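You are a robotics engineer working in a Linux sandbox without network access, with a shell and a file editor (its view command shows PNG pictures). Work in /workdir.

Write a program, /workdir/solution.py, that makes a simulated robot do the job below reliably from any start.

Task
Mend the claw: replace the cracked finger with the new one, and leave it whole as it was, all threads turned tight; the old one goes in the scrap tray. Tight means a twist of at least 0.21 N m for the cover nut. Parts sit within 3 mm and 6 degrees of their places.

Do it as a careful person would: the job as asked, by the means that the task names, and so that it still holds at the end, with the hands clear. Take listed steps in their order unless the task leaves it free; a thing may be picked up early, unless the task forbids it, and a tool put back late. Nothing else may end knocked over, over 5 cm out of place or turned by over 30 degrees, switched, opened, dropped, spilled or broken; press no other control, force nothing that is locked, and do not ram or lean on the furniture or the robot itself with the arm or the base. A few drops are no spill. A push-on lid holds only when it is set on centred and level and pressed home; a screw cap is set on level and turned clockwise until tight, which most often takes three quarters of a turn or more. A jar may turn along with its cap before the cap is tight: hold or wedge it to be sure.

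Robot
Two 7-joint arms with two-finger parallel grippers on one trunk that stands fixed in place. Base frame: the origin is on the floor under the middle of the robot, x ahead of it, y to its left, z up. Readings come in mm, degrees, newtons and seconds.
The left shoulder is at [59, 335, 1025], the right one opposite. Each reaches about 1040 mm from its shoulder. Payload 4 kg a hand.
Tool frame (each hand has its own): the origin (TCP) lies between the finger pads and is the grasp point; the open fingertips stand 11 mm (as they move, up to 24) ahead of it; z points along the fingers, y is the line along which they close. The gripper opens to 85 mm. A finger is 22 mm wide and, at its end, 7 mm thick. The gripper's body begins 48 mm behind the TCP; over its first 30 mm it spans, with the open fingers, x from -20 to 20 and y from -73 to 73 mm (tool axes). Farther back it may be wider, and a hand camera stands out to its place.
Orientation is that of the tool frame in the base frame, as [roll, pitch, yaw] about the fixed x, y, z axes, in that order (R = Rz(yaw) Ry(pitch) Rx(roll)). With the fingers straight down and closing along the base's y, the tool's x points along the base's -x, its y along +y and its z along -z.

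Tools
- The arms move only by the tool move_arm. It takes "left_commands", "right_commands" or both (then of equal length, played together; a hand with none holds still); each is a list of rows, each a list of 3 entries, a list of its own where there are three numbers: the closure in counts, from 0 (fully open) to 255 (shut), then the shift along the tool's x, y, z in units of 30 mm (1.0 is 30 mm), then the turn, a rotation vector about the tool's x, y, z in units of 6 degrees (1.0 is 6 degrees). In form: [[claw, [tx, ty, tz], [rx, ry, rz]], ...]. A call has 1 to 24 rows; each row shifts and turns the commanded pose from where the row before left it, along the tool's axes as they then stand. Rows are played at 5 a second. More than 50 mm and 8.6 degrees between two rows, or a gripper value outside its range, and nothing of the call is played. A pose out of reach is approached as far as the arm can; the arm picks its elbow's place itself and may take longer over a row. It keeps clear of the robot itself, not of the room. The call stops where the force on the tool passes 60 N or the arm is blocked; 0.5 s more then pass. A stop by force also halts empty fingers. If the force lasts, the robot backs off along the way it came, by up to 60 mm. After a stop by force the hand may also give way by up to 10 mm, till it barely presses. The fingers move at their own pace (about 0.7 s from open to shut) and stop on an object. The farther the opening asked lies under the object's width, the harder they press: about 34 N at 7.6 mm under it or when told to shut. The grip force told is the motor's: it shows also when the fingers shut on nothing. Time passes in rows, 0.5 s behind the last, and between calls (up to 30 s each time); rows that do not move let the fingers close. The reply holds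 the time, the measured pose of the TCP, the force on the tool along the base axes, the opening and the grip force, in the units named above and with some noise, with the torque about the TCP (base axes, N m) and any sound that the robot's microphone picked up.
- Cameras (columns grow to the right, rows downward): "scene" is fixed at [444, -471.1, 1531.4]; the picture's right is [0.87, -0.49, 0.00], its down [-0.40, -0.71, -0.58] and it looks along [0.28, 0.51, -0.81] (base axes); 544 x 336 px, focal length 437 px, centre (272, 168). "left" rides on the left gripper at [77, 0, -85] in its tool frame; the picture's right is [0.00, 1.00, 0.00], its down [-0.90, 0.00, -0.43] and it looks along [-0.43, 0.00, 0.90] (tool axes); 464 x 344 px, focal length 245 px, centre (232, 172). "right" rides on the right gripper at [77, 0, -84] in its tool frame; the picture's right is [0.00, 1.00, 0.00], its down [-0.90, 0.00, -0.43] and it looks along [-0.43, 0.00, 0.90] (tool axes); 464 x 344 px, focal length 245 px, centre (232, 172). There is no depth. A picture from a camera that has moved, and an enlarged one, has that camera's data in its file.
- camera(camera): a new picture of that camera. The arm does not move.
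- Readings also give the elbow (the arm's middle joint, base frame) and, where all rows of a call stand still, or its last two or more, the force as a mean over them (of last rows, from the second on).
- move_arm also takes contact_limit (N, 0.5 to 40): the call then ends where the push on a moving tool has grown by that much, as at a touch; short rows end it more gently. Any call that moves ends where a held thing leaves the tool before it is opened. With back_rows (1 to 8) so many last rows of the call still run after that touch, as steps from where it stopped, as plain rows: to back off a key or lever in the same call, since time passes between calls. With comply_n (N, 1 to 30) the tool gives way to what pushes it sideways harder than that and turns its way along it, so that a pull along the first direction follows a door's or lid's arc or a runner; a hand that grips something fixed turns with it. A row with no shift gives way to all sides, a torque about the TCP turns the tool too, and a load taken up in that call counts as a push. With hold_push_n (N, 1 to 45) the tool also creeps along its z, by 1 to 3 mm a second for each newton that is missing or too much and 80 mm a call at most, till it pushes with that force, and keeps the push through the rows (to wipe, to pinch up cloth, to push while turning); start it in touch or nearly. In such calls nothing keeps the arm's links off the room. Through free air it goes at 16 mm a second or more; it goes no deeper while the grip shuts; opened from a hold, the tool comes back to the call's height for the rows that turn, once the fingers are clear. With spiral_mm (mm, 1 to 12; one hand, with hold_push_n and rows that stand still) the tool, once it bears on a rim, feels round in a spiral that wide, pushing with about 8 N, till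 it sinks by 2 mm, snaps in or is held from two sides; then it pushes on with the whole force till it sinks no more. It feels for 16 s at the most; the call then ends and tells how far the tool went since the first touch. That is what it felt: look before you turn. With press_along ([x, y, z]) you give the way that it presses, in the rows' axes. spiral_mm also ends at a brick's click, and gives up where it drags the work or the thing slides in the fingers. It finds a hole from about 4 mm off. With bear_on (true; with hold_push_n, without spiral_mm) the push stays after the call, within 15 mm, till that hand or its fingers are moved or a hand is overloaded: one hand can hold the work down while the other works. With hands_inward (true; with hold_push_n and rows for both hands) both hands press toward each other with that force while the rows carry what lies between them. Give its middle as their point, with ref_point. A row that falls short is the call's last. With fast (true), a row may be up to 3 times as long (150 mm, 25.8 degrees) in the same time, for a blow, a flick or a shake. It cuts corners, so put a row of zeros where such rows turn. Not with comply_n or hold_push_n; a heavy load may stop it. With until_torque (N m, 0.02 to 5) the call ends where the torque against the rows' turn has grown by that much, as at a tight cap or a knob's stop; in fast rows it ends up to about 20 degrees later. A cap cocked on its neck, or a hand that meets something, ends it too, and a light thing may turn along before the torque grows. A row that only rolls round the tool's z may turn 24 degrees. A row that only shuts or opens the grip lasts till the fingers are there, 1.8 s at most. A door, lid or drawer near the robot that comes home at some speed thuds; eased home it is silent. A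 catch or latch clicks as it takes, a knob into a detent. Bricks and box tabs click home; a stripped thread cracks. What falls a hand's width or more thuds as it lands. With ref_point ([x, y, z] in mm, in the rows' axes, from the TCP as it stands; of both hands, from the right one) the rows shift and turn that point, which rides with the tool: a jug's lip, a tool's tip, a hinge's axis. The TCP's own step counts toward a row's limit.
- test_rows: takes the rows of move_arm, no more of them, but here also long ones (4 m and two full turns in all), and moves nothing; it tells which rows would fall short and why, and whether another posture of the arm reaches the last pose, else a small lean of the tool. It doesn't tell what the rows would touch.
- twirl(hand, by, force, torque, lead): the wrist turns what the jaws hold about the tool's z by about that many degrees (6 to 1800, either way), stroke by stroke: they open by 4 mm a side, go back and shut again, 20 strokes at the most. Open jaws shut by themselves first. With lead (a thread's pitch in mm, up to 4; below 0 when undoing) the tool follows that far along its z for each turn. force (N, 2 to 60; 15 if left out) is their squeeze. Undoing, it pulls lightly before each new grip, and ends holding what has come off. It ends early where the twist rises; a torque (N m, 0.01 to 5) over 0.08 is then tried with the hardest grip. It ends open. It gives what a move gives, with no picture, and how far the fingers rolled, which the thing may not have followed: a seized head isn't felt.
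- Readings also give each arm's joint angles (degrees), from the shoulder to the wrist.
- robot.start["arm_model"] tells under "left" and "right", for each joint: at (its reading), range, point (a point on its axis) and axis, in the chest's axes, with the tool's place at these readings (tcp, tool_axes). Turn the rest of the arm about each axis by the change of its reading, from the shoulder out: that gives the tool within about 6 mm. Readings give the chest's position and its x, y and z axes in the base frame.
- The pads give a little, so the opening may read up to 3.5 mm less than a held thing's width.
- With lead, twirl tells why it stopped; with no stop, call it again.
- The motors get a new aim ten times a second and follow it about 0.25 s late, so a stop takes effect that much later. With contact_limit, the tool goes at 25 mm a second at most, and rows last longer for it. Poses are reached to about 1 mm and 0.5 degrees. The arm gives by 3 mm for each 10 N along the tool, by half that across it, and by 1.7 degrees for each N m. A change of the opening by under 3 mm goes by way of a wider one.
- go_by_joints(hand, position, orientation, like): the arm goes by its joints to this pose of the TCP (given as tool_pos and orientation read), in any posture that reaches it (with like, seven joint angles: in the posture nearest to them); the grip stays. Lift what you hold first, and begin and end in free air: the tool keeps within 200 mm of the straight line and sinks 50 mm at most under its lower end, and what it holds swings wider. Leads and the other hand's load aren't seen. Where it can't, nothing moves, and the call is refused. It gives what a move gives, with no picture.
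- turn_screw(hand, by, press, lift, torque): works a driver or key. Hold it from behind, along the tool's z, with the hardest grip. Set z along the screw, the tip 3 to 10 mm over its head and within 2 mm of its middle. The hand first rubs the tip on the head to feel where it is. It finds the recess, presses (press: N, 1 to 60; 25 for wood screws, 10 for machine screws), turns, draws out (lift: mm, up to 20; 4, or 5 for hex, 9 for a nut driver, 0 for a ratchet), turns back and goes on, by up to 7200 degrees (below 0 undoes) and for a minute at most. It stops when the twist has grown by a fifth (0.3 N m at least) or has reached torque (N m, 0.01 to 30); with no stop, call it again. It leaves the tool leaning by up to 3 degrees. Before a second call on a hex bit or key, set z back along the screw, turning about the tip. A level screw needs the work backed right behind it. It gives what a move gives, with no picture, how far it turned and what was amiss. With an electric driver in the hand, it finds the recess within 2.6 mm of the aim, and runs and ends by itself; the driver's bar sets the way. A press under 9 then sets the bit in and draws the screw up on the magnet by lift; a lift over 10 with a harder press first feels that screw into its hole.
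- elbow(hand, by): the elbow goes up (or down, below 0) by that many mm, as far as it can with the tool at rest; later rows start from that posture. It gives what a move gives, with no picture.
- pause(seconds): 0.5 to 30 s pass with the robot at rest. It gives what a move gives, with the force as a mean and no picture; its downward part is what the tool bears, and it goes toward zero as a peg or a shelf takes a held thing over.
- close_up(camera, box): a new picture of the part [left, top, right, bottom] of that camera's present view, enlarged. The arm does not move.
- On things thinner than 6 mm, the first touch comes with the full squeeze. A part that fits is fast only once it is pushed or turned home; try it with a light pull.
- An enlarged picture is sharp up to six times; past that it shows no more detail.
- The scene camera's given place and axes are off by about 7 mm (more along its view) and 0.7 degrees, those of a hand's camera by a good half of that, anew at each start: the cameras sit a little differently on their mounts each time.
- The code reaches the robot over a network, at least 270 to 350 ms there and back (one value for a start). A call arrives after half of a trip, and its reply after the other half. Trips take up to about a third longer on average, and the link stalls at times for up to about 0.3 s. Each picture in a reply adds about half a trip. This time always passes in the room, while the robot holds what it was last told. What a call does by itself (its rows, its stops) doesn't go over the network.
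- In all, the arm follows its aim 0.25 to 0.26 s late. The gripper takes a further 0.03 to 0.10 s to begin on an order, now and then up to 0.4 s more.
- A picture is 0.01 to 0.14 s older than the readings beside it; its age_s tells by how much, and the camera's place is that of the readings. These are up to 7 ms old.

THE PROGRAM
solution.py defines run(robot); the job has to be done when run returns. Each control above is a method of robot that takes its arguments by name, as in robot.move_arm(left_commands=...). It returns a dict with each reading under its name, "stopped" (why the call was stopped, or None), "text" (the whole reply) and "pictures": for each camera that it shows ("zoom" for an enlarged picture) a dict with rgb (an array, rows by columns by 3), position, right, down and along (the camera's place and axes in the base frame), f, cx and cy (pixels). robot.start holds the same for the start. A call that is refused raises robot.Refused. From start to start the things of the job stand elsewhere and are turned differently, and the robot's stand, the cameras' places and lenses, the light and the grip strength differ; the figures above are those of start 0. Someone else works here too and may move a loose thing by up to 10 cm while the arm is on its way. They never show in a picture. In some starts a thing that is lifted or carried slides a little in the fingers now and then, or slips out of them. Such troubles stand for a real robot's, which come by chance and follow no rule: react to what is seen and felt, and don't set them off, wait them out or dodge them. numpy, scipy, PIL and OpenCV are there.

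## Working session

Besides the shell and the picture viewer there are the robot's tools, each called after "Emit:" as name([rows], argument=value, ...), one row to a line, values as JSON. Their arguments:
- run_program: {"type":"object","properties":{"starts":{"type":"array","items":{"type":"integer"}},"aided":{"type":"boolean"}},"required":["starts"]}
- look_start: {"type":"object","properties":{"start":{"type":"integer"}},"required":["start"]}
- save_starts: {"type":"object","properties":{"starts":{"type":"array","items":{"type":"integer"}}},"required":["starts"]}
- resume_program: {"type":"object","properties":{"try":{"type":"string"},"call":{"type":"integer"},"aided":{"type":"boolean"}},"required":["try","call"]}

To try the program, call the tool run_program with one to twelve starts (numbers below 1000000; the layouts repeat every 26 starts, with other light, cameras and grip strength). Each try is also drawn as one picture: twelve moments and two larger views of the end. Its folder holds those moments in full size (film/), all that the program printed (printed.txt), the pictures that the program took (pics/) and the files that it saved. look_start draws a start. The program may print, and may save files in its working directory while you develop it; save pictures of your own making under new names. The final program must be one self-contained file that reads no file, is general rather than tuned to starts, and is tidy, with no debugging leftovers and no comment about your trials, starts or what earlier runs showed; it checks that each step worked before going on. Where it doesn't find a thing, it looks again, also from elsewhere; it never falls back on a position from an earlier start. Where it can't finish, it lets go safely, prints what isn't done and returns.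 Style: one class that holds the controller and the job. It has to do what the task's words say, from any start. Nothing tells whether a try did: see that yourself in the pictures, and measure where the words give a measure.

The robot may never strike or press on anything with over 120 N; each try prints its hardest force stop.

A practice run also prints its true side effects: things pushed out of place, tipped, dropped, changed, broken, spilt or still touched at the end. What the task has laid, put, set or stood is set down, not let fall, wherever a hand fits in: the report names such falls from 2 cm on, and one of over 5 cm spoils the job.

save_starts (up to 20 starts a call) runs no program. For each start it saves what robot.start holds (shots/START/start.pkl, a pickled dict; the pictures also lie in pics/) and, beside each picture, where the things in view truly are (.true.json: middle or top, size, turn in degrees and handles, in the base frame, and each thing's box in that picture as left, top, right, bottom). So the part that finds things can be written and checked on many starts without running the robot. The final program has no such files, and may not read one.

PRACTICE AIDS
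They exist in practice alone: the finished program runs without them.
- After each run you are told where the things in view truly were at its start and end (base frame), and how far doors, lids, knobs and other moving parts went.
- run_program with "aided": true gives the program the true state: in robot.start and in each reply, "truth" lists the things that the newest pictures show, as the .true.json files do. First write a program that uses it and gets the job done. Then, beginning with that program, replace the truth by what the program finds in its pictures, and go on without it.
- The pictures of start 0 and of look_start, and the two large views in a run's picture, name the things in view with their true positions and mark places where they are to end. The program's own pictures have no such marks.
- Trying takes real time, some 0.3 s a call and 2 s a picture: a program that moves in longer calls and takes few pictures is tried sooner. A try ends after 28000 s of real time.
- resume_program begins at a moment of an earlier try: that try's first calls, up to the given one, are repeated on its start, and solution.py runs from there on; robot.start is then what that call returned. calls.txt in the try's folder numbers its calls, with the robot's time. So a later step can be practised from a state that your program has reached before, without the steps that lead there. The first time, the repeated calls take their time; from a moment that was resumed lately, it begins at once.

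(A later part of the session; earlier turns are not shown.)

```bash
cd /workdir && ls && ls src tmp && wc -l src/*.py
```

```text
pics
runs
shots
solution.py
src
start0
tmp
src:
a_shapes.py
b_pictures.py
c_job.py
dev.py

tmp:
a.png
b.png
b0.pkl
b1c.pkl
b2.pkl
base.py
bench.py
bl.py
build.py
c.png
cases.pkl
d.png
e1.py
e2.py
e3.py
e4.py
e5.py
e6.py
ed.py
lg.sh
lg2.sh
lg3.sh
m.png
m0.png
m1.png
mon.py
mont.py
o1
o2
o3
ortho.py
s1.py
show.py
src_v1
src_v2
src_v3
src_v4
src_v5
src_v6
src_v6b
t1.py
t10.py
t11.py
t12.py
t13.py
t14.py
t15.py
t16.py
t17.py
t18.py
t19.py
t2.py
t20.py
t3.py
t4.py
t5.py
t6.py
t7.py
t8.py
t8.sh
t9.py
v.png
vt.py
  262 src/a_shapes.py
  386 src/b_pictures.py
 1023 src/c_job.py
  123 src/dev.py
 1794 total
```

```bash
cd /workdir && cp -r src tmp/src_v7 && cat src/c_job.py | head -520
```

```text
# ---------------------------------------------------------------- the job

TABLE_HEIGHTS = np.arange(640, 861, 30.0)
CRUISE = TOP_Z + 10
LEANS = (-25, 55)
STROKE = 315.0
WRIST_ROOM = (140, 360)
ELBOW_ROOM = 475
ELBOW_SWING = (0.6, 0.6, 0.3, 6, 6, 1.5)
TIGHT = 0.33
TOUCH = 4.0
SWAY = 18
RISE = STROKE / 360 * THREAD_PITCH
FLIP = pose_of(z=16, rx=180)

Fit = namedtuple("Fit", "score sway pose")

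# Where the jaws can take a part: a point, the line along which they close, and the thickness
# there. The first of each list is the grip for fitting the part.
Pinch = namedtuple("Pinch", "point axis width")
FINGER_PINCHES = [Pinch((-50, 6.9, 8), heading(93), 14), Pinch((-50, 6.9, 8), (0, 0, 1), 16),
                  Pinch((-29, 4.6, 8), heading(81), 12), Pinch((-29, 4.6, 8), (0, 0, 1), 16),
                  Pinch((-86, 0.5, 8), heading(90), 13), Pinch((-86, 1, 8), (0, 0, 1), 16)]
NUT_PINCHES = [Pinch((0, 0, 9), (0, 1, 0), 27), Pinch((0, 0, 8), (0, 0, 1), 16)]
COLLAR_PINCHES = [Pinch((0, 0, 9), (1, 0, 0), 18), Pinch((0, 0, 8), (0, 0, 1), 16)]
COVER_PINCHES = [Pinch((22, 0, 13), (1, 0, 0), 12), Pinch((13, 0, 2.5), (1, 0, 0), 49),
                 Pinch((22, 0, 10.3), (0, 0, 1), 20.5)]


def make_part(name, body, seat, post, pinches, tilts, ends=(), mounted=True):
    """A loose part. post is the height of the post that it goes over, tilts are those at which
    it can come to rest, and at one of the ends a second hand can take it. Its owner will be
    the hand that fits it."""
    return SimpleNamespace(name=name, body=body, seat=pose_of(*seat), entry=post - seat[2],
                           pinches=pinches, handle=pinches[0].point, ends=ends, owner=None,
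                           attitudes=[pose_of(0, 0, 0, *tilt * body.along) for tilt in tilts],
                           round=body is NUT or body is COLLAR,
                           pose=pose_of(*seat) if mounted else None, sure=mounted)


class ClawMender:
    """Drives the robot and does the job. A step that goes wrong raises RuntimeError."""

    def __init__(self, robot):
        self.robot, self.readings = robot, robot.start
        self.mounts = {name: self.describe_camera(name) for name in ("scene", "left", "right")}
        self.hands = [self.describe_hand(name) for name in ("left", "right")]
        self.hand = self.hands[0]
        self.held = self.hold = self.pinch = self.bare = self.sighted = None
        self.tried_grips = []
        self.nuts = [make_part("nut", NUT, (*at, NUT_Z), STUD_TOP, NUT_PINCHES, (0, 50, 90, 180))
                     for at in STUDS]
        self.cover = make_part("cover", COVER, (0, 0, COVER_Z), STUD_TOP, COVER_PINCHES,
                               (0, 90, 123, 180, 208), [(24, 54, 2.5), (24, -54, 2.5)])
        self.collar = make_part("collar", COLLAR, (*AXLES[0], COLLAR_Z), AXLE_TOP, COLLAR_PINCHES, (0, 90))
        finger = (*AXLES[0], PLATE_Z), AXLE_TOP, FINGER_PINCHES, (0, 90, 180, 270), [(-91, 1, 8)]
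        self.old = make_part("cracked finger", OLD_FINGER, *finger)
        self.new = make_part("new finger", NEW_FINGER, *finger, mounted=False)
        self.blue = make_part("blue finger", BLUE_FINGER, (*AXLES[1], PLATE_Z), AXLE_TOP,
                              [Pinch((-50, -6.9, 8), heading(87), 14)], ())
        self.tray = SimpleNamespace(name="tray", body=TRAY, attitudes=[], round=False, pose=None, sure=False)
        self.things = [*self.nuts, self.cover, self.collar, self.old, self.new, self.blue, self.tray]

    # ------------------------------------------------------------ the robot

    def describe_camera(self, name):
        mount = SimpleNamespace(error=np.eye(4), tint=None)
        view = make_view(self.readings["pictures"][name], mount)
        mount.place = view.camera if name == "scene" else inv(self.tool(name)) @ view.camera
        mount.f, mount.centre, mount.size = view.f, view.centre, np.array(view.rgb.shape[1::-1])
        return mount

    def describe_hand(self, name):
        model = self.readings["arm_model"][name]
        points = np.array([*model["point"][1::2], model["tcp"]]) @ np.array(self.readings["chest axes"])
        upper, fore, wrist = norm(np.diff(points, axis=0), axis=1)
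        shoulder, tool = points[0] + self.readings["chest position"], self.tool(name)
        outward = bearing(tool[:3, 3] - shoulder)
        home = downward(*(shoulder + 350 * heading(outward) + (0, 0, 30)), outward)
        senses = np.sign([model["axis"][0][2], np.dot(model["axis"][-1], model["tool_axes"][2])])
        return SimpleNamespace(name=name, shoulder=shoulder, upper=upper, fore=fore, wrist=wrist,
                               reach=upper + fore - 6, senses=senses.tolist(), home=home,
                               aim=tool, closure=0, claw=None)

    def call(self, control, **arguments):
        reply = getattr(self.robot, control)(**arguments)
        if "left_tool_pos" in reply:
            self.readings = reply
        return reply

    def read(self, reading, name=None):
        return np.array(self.readings[f"{name or self.hand.name}_{reading}"], float)

    def tool(self, name=None):
        pose = pose_of(*self.read("tool_pos", name))
        pose[:3, :3] = Rotation.from_euler("xyz", self.read("orientation", name), degrees=True).as_matrix()
        return pose

    def azimuth(self, point):
        return bearing(point - self.hand.shoulder)

    def wrist_turn(self, tool):
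        """About how far the wrist is turned from the middle of its range."""
        return wrap(yaw_of(tool) - self.azimuth(tool[:3, 3]))

    def spare_reach(self, tool):
        return self.hand.reach - norm(moved(tool, (0, 0, -self.hand.wrist)) - self.hand.shoulder)

    def within_reach(self, tool, about):
        """The tool pose, leaning outward about a point as far as the arm's length demands."""
        lean = heading(self.azimuth(about) - 90)
        for _ in range(45):
            if self.spare_reach(tool) < 0:
                tool = turned(tool, *lean, about=about)
        return tool

    def path(self, start, end, pace=40.0, turn=8.0):
        """Poses from start to end that keep the wrist within its range."""
        ends = []
        for pose in (start, end):
            yaw = self.azimuth(pose[:3, 3]) + self.wrist_turn(pose)
            ends.append(np.r_[pose[:3, 3], step_of(pose @ inv(downward(0, 0, 0, yaw)))[3:], yaw])
        change = ends[1] - ends[0]
        count = np.ceil(max(norm(change[:3]) / pace, (norm(change[3:6]) + abs(change[6])) / turn, 1))
        return [pose_of(*at[:6]) @ downward(0, 0, 0, at[6]) for at in np.linspace(*ends, int(count) + 1)]

    def rows(self, steps):
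        return {f"{self.hand.name}_commands": [
            [self.hand.closure, (step[:3] / 30).tolist(), (step[3:] / 6).tolist()] for step in steps]}

    def follow_aim(self, steps, reply):
        """Keeps track of the pose that the working hand is commanded to, which no reading gives."""
        way, tool = [self.hand.aim], self.tool()
        for step in steps:
            way += list(way[-1] @ poses_of(np.outer(np.arange(1, 11) / 10, step)))
        aim = min(way, key=lambda pose: norm((pose - tool)[:3, 3])) if reply["stopped"] else way[-1]
        error = step_of(inv(aim) @ tool)
        if norm(error) > 8 or "measured one" in reply["text"] or "out of reach" in reply["text"]:
            self.hand.aim = tool
        else:
            self.hand.aim = aim @ pose_of(*0.3 * np.clip(error, -2.5, 2.5))

    def play(self, steps, **options):
        """Moves the working hand by these steps. Tells whether it was stopped on the way."""
        hand, part, stopped = self.hand, self.held, None
        for batch in np.array_split(np.array(steps, float), np.ceil(len(steps) / 24)):
            if not stopped:
                reply = self.call("move_arm", **self.rows(batch), **options)
                self.follow_aim(batch, reply)
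                stopped = reply["stopped"]
        if "hold_push_n" in options:
            hand.aim = self.tool()
        if part:
            part.pose = inv(hand.claw) @ self.tool() @ self.hold
            if "left the tool" in (stopped or "") or self.read("gripper_width") < self.pinch.width - 7:
                self.held, part.sure = None, False
                raise RuntimeError(f"the {part.name} slipped out of the fingers")
        if stopped and (not options or "blocked" in stopped or "passed its limit" in stopped):
            raise RuntimeError(f"a move was {stopped}")
        return bool(stopped)

    def move(self, target, pace=40.0, **options):
        return self.play(steps_along(self.path(self.hand.aim, target, pace)), **options)

    def sweep(self, poses):
        """Moves through the poses in free air. Where the elbow nears the end of the table,
        it does so in short stretches and draws the elbow in by raising it."""
        def room():
            if self.sighted is None:
                return 250
            return ELBOW_ROOM - moved(inv(self.sighted), self.read("elbow"))[1]

        steps = steps_along(poses)
        while len(steps):
            if room() < 80:
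                self.call("elbow", hand=self.hand.name, by=150)
            count = max(1, np.searchsorted(np.cumsum(np.abs(steps) @ ELBOW_SWING), room()))
            self.play(steps[:count])
            steps = steps[count:]

    def sweep_to(self, target):
        self.sweep(self.path(self.hand.aim, target))

    def feel_to(self, target, pace=5.0, limit=TOUCH):
        """Moves until a touch. Tells how far short of the target's height the tool ended."""
        self.move(target, pace, contact_limit=limit)
        return abs(self.tool()[2, 3] - target[2, 3])

    def roll(self, angle, lead=0.0, **options):
        count = int(abs(angle) / 23) + 1
        return self.play([(0, 0, lead * angle / 360 / count, 0, 0, angle / count)] * count, **options)

    def jaws(self, width):
        self.hand.closure = counts(width)
        self.play([np.zeros(6)])

    def let_go(self):
        self.held = None
        self.jaws(self.read("gripper_width") + 11)

    def cruising(self, tool):
        """The tool pose, raised until the fingers and their load pass over the claw."""
        points = np.vstack([gripper_cloud(self.read("gripper_width")), [(0, 0, tip_depth(0))]])
        if self.held:
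            points = np.vstack([points, moved(self.hold, self.held.body.points)])
        return raised(tool, max(0, self.hand.claw[2, 3] + CRUISE - moved(tool, points)[:, 2].min()))

    def rise(self):
        """Goes up to cruising height. An empty hand that leans first draws back along its fingers."""
        hand = self.hand
        if self.cruising(hand.aim)[2, 3] > hand.aim[2, 3] + 3:
            if tilt_of(hand.aim) > 8 and not self.held:
                self.move(hand.aim @ pose_of(z=-28), 5, contact_limit=15)
            self.move(self.cruising(hand.aim), 25 if tilt_of(hand.aim) < 8 else 8)

    def travel(self, target, width=85):
        """Goes over everything on the table to the target, or to cruising height above it.
        On the way the hand is as upright as its reach allows."""
        self.rise()
        if not self.held:
            self.hand.closure = counts(width)
        stops = [self.hand.aim, self.cruising(target)]
        if max(map(tilt_of, stops)) > 8:
            stops[1:1] = [self.within_reach(downward(*at[:3, 3], yaw_of(at)), at[:3, 3]) for at in stops]
        poses = [self.cruising(pose) for start, end in zip(stops, stops[1:])
                 for pose in self.path(start, end, 25 if self.held else 40)[1:]]
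        self.sweep([self.hand.aim] + poses)
        if not self.is_at(stops[-1]):
            self.move(raised(self.hand.aim, 60), 25)
            self.unwind_to(self.hand.home)
            raise RuntimeError("the arm did not get where it was sent")

    def is_at(self, target):
        miss = step_of(inv(target) @ self.tool())
        return norm(miss[:3]) < 12 and norm(miss[3:]) < 5

    def unwind_to(self, target):
        """Goes to the target by the joints, ending with the elbow up and no joint twisted."""
        hand = self.hand
        wrist = moved(target, (0, 0, -hand.wrist)) - hand.shoulder
        cosine = (wrist @ wrist - hand.upper ** 2 - hand.fore ** 2) / (2 * hand.upper * hand.fore)
        bend = float(np.degrees(np.arccos(np.clip(cosine, -1, 1))))
        chord = hand.upper * heading(0) + hand.fore * heading(bend)
        stoop = bearing((wrist[2], norm(wrist[:2]))) - bearing(chord)
        flex = 180 - tilt_of(target) - stoop - bend
        posture = [hand.senses[0] * bearing(wrist), stoop, 0, bend, 0, flex, 0]
        self.call("go_by_joints", hand=hand.name, position=target[:3, 3].tolist(), like=posture,
                  orientation=Rotation.from_matrix(target[:3, :3]).as_euler("xyz", degrees=True).tolist())
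        hand.aim = self.tool()

    def use(self, hand):
        if hand is not self.hand and not self.held:
            self.go_home()
            self.hand = hand

    @contextmanager
    def working_with(self, helper):
        """Lets the other hand work for a moment, while this one keeps its place and its load."""
        hand, held = self.hand, self.held
        self.hand, self.held = helper, None
        try:
            yield
        finally:
            self.hand, self.held = hand, held

    def go_home(self):
        hand = self.hand
        if hand.claw is not None:
            self.rise()
        self.sweep_to(turned(hand.home, rz=np.clip(self.wrist_turn(hand.aim), -90, 90)))

    def nearest_hand(self, point):
        """The hand that best reaches a point given in the claw's frame."""
        ready = [hand for hand in self.hands if hand.claw is not None]
        return min(ready, key=lambda hand: norm(moved(hand.claw, point) - hand.shoulder))

    @staticmethod
    def spare_over(points, hand):
        """The reach that a hand has to spare, upright over points given in the claw's frame."""
        wrists = moved(hand.claw, np.multiply(points, (1, 1, 0)) + (0, 0, CRUISE + 30 + hand.wrist))
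        return hand.reach - norm(wrists - hand.shoulder, axis=-1)

    def hand_for(self, point, favourite):
        """The favourite hand if it can work upright over the point, or else the nearest one."""
        return favourite if self.spare_over(point, favourite) > 0 else self.nearest_hand(point)

    # ------------------------------------------------------------ looking

    def look(self, point=None, radius=0.0, camera=None):
        """A view from the working hand or a named camera; with a point, a close-up round it."""
        camera = camera or self.hand.name
        mount = self.mounts[camera]
        gripper = () if camera == "scene" else (self.tool(camera), self.read("gripper_width", camera))
        if point is None:
            return make_view(self.call("camera", camera=camera)["pictures"][camera], mount, *gripper)
        place = moved(inv((gripper[0] if gripper else np.eye(4)) @ mount.place @ mount.error), point)
        half = mount.size * np.clip(radius * mount.f / max(place[2], 1) / mount.size[1], 0.07, 0.5)
        middle = np.clip(pixels_of(mount, place), half, mount.size - half)
        frame = np.round(np.r_[middle - half, middle + half]).astype(int).tolist()
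        return make_view(self.call("close_up", camera=camera, box=frame)["pictures"]["zoom"], mount, *gripper)

    def hover(self, point, height, yaw):
        """Brings the hand over a point, so that its camera sees it."""
        yaw = self.azimuth(point) + np.clip(wrap(yaw - self.azimuth(point)), -150, 150)
        self.travel(self.within_reach(self.cruising(raised(downward(*point, yaw), height)), point))

    def sight_claw(self, camera):
        """The claw's rough pose, if this camera shows it."""
        wide = self.look(camera=camera)
        level = TABLE_HEIGHTS.mean()
        sized = [(abs(np.log(area / 1800 / scale_at(wide, on_plane(wide, pixel, level)) ** 2)), pixel)
                 for pixel, area in patches_of(wide, "blue")]
        for _, pixel in sorted((patch for patch in sized if patch[0] < 1.6), key=lambda patch: patch[0])[:3]:
            point = on_plane(wide, pixel, level)
            view = self.look(point, 150, camera)
            seeds = [pose_of(*on_plane(wide, pixel, z + 35), rz=yaw) @ pose_of(55, 24, -35)
                     for z in TABLE_HEIGHTS for yaw in range(0, 360, 8)]
            pose, score = search([view], WHOLE_CLAW, seeds, (30, 30, 30, 0, 0, 20), 12)
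            if score > 0.3:
                return pose
        return None

    def find_claw(self):
        """Looks with the fixed camera first, then with each hand in several directions."""
        claw = self.sight_claw("scene")
        for swing, self.hand in product((0, -35, 35), self.hands):
            if claw is None:
                self.move(turned(self.hand.home, rz=swing) @ pose_of(40, 0, -20, ry=45))
                claw = self.sight_claw(self.hand.name)
                self.go_home()
        if claw is None:
            raise RuntimeError("the claw was not found")
        return claw

    def height_at(self, point):
        """How high the claw is at a point of its own frame, felt with the shut fingers."""
        place = moved(self.hand.claw, point)
        touch = raised(downward(*place, self.azimuth(place)), tip_depth(0))
        touch = turned(touch, rz=np.clip(self.wrist_turn(self.hand.aim), -120, 120))
        self.travel(raised(touch, 15), 0)
        if not self.move(raised(touch, -15), 4, contact_limit=TOUCH):
            raise RuntimeError("the fingers did not meet the claw")
        height = self.tool()[2, 3] - tip_depth(0) - self.hand.claw[2, 3]
        self.rise()
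        return height

    def measure_claw(self):
        """Fixes the claw's pose as the working hand finds it, and the error of that hand's camera,
        from views from several sides and one touch. Notes where the table is bare."""
        hand, views, wides = self.hand, [], []
        mount = self.mounts[hand.name]
        mount.tint = None
        yaw = bearing(hand.claw[:3, 0])
        for turn in (90, -90):
            self.hover(moved(hand.claw, (-20, 0, 0)), 240, yaw + turn)
            wides.append(self.look())
            views.append(self.look(moved(hand.claw, WHOLE_CLAW.middle), 120))
        rough = [search([view], WHOLE_CLAW, [hand.claw], (30, 30, 30, 0, 0, 10), 16)[0] for view in views]
        hand.claw = rough[0] @ pose_of(*step_of(inv(rough[0]) @ rough[1]) / 2)
        offsets = [view.camera[:3, :3].T @ (hand.claw - pose)[:3, 3] for view, pose in zip(views, rough)]
        mount.error = pose_of(*np.mean(offsets, 0)) @ mount.error
        hand.claw = refine(views, WHOLE_CLAW, hand.claw, (20, 20, 20, 0, 0, 10), (),
                           (3, 2, 1.5, 1, 0.7), mount)
        stud = min(STUDS, key=lambda at: norm(moved(hand.claw, (*at, 0)) - hand.shoulder))
        hand.claw = raised(hand.claw, self.height_at((*stud, TOP_Z)) - TOP_Z)
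        for x, y, turn in ((-10, -20, -90), (-45, 0, 0), (-10, 20, 90)):
            self.hover(moved(hand.claw, (x, y, 0)), 140, yaw + turn)
            views.append(self.look(moved(hand.claw, WHOLE_CLAW.middle), 85))
        hand.claw = refine(views, WHOLE_CLAW, hand.claw, (20, 20, 0, 0, 0, 10), (),
                           (3, 2, 1.5, 1, 0.7, 0.5, 0.4), mount)
        if min(rate([view], WHOLE_CLAW, hand.claw[None], 0.7, ())[0] for view in views) < 0.3:
            raise RuntimeError("the views of the claw do not agree")
        self.bare = bare_table(wides, hand.claw) | (False if self.bare is None else self.bare)

    def others(self, thing, frame=np.eye(4)):
        """Every other known thing as (body, pose), in the claw's frame or carried into another."""
        fixed = [(FRAME, frame), (COLLAR, frame @ pose_of(*AXLES[1], COLLAR_Z))]
        return fixed + [(other.body, frame @ other.pose) for other in self.things
                        if other is not thing and other.pose is not None]

    def confirm(self, thing):
        """Checks in a close-up that the thing is about where it is taken to be, and refines that."""
        claw = self.hand.claw
        pose = claw @ thing.pose
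        view = self.look(moved(pose, thing.body.middle), thing.body.radius + 15)
        shifts = [(0, 0)] if self.held else product((0, -7, 7), repeat=2)
        found, score = search([view], thing.body, [pose_of(*shift) @ pose for shift in shifts],
                              (3, 3, 0, 0, 0, 0 if thing.round else 3), 3, self.others(thing, claw))
        off = norm((found - pose)[:3, 3])
        thing.sure = score > (0.22 + 0.025 * off if self.held else 0.33 + 0.01 * off)
        if thing.sure:
            thing.pose = inv(claw) @ found
        return thing.sure

    def guesses(self, thing, view, wanted):
        """Batches of poses that the thing may have where wanted marks the map: flat on the table
        or in the tray, on its post, or tumbled but borne by something. Each has a leeway in tilt."""
        body, claw = thing.body, self.hand.claw
        support = widened(relief(self.others(thing)), body.radius / 2 + 5)
        lies = [*product([np.eye(4), FLIP][:1 + (body is NUT)], [0]), *product(thing.attitudes, [SWAY])]
        batches = [(inv(claw) @ seeds_in(view, body, colour, attitude, claw[2, 3], sway), sway)
                   for colour in body.cores for attitude, sway in lies]
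        if thing is not self.tray:
            swings = range(-30, 31, 2) if thing.pinches is FINGER_PINCHES else [0]
            batches.append((np.array([thing.seat @ pose_of(z=z, rz=swing) for swing in swings
                                      for z in np.arange(0, thing.entry - 2, 1.5)]), 0))
        for seeds, sway in batches:
            spots = (seeds @ np.r_[body.middle, 1])[:, :3]
            seeds[:, 2, 3] += self.floor_under(thing, spots)
            seeds = seeds[wanted[cells_of(spots)] & (spots[:, 2] < support[cells_of(spots)] + 25)]
            if len(seeds):
                yield claw @ seeds[:30000], sway

    def floor_under(self, thing, points):
        """The height on which a thing at these points lies: the table's or the tray's floor."""
        if thing is self.tray:
            return 0.0
        return TRAY_FLOOR * (np.abs(moved(inv(self.tray.pose), points)[..., :2]) < (118, 53)).all(-1)

    def best_fit(self, thing, views, wanted, hunch=None):
        """The thing's likeliest pose in the views and its rating; a hunch is one more pose to try.
        A level pose is preferred; one sunk into the floor or mostly out of sight is doubted."""
        def fit(seeds, sway):
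            shares = colour_share(views, body, seeds)
            freedom = (15, 15, sway, sway, sway, 0 if thing.round else 15)
            pose, score = search(views, body, seeds[shares >= 0.6 * shares.max()][:5000],
                                 freedom, 2 + body.radius / 25, others, 70, True)
            points = moved(inv(claw) @ pose, body.points)
            sunk = self.floor_under(thing, points.mean(0)) - points[:, 2].min()
            seen = max(len(uncovered(view, body, pose, others)) / max(len(uncovered(view, body, pose)), 1)
                       for view in views)
            trust = ramp(sunk, 30 / len(views), 2) * ramp(seen, 0, 0.6) * (1 if sway else 1.12)
            return Fit(score * trust, sway, pose)

        body, claw = thing.body, self.hand.claw
        others = self.others(thing, claw)
        views = [without(view, others, body.cores) for view in views]
        fits = [Fit(0, 0, claw)] + [fit(*batch) for batch in self.guesses(thing, views[0], wanted)]
        if hunch is not None:
            fits.append(fit(claw @ hunch[None], SWAY))
        best = max(fits, key=lambda found: found.score)
        if best.sway and len(views) > 1:
            best = max(best, fit(best.pose @ look_alikes(body), best.sway), key=lambda found: found.score)
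        pose = inv(claw) @ best.pose
        return pose @ FLIP if body is COLLAR and pose[2, 2] < 0 else pose, best.score

    def examine(self, thing, spot):
        """Finds out how the thing lies, if it is about at this spot: from two sides, and from
        a third if it has tumbled."""
        self.use(self.nearest_hand(spot))
        radius, side = thing.body.radius, np.copysign(1, self.wrist_turn(self.hand.aim))
        views, pose = [], None
        for turns in ((50, -50), (-150,)):
            point = moved(self.hand.claw, spot)
            for turn in turns:
                self.hover(point, 100 + radius, self.azimuth(point) + side * turn)
                views.insert(0, self.look(point, radius + 35))
            pose, score = self.best_fit(thing, views, WORKSPACE & map_round(spot, radius + 30), pose)
            spot = moved(pose, thing.body.middle)
            if score < 0.25 or tilt_of(pose) < 8:
                break
        likely = thing.body is not NUT and thing.pose is not None and norm(thing.pose[:2, 3] - spot[:2]) < 250
        thing.sure = score > (0.33 if likely else 0.45)
        if thing.sure:
            thing.pose = pose
        return thing.sure

    def hunt(self, thing):
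        """Looks for a thing, first where it was last and then all round the claw."""
        stations = [(0, 0), (0, 200), (0, -200), (-100, 80), (80, -80), (0, 330), (-60, -380)]
        if thing.pose is not None:
            stations = [moved(thing.pose, thing.body.middle)[:2]] * 3 + stations
        untried = WORKSPACE.copy()
        for i, (x, y) in enumerate(stations):
            self.use(self.nearest_hand((x, y, 0)) if norm((x, y)) > 100 else self.hand)
            point = moved(self.hand.claw, (x, y, 0))
            side = np.copysign(RANDOM.uniform(70, 110), self.wrist_turn(self.hand.aim))
            self.hover(point, 230, self.azimuth(point) + side * (1, -1, 0.1)[i % 3])
            pose, score = self.best_fit(thing, [self.look()], untried & map_round((x, y), 260))
            if score > (0.12 if thing is self.collar else 0.2):
                spot = moved(pose, thing.body.middle)
                if self.examine(thing, spot):
                    return
                untried &= ~map_round(spot, 20 + thing.body.radius / 2)
        raise RuntimeError(f"the {thing.name} was not found")

    # ------------------------------------------------------------ planning

    @staticmethod
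    def on_post(part):
        offset = inv(part.seat) @ part.pose
        return norm(offset[:2, 3]) < 3.5 and offset[2, 2] > 0.96 and -4 < offset[2, 3] < part.entry - 2

    @staticmethod
    def release_lean(part, hold):
        """The tool's lean that levels a long part or sets a round one most nearly upright,
        and the tilt that remains."""
        up = hold[:3, 2] if part.round else np.cross(hold[:3, :3] @ part.body.along, (0, 1, 0))
        if abs(up[1]) > 0.7:
            return 0, 90
        middle = np.mean(LEANS)
        needed = wrap(bearing((-up[2], up[0])) - middle, 360 if part.body is NUT else 180) + middle
        lean = np.clip(needed, *LEANS)
        return lean, abs(needed - lean)

    def can_reach(self, tool):
        if abs(self.wrist_turn(tool)) > 158 or self.spare_reach(self.cruising(tool)) < -3:
            return False
        if tilt_of(tool) < 1:
            return True
        wrist = moved(tool, (0, 0, -self.hand.wrist))
        cramped = norm((wrist - self.hand.shoulder)[:2]) < 300
        if cramped or (moved(inv(self.hand.claw), wrist)[:2] > WRIST_ROOM).any():
            return False
        steps = steps_along(self.path(self.hand.aim, tool, 150, 30))
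        return "would fall short" not in self.call("test_rows", **self.rows(steps))["text"]

    def fitting_grip(self, part, pose):
        """The tool pose that holds a part as it is fitted."""
        point, axis, width = part.pinches[0]
```

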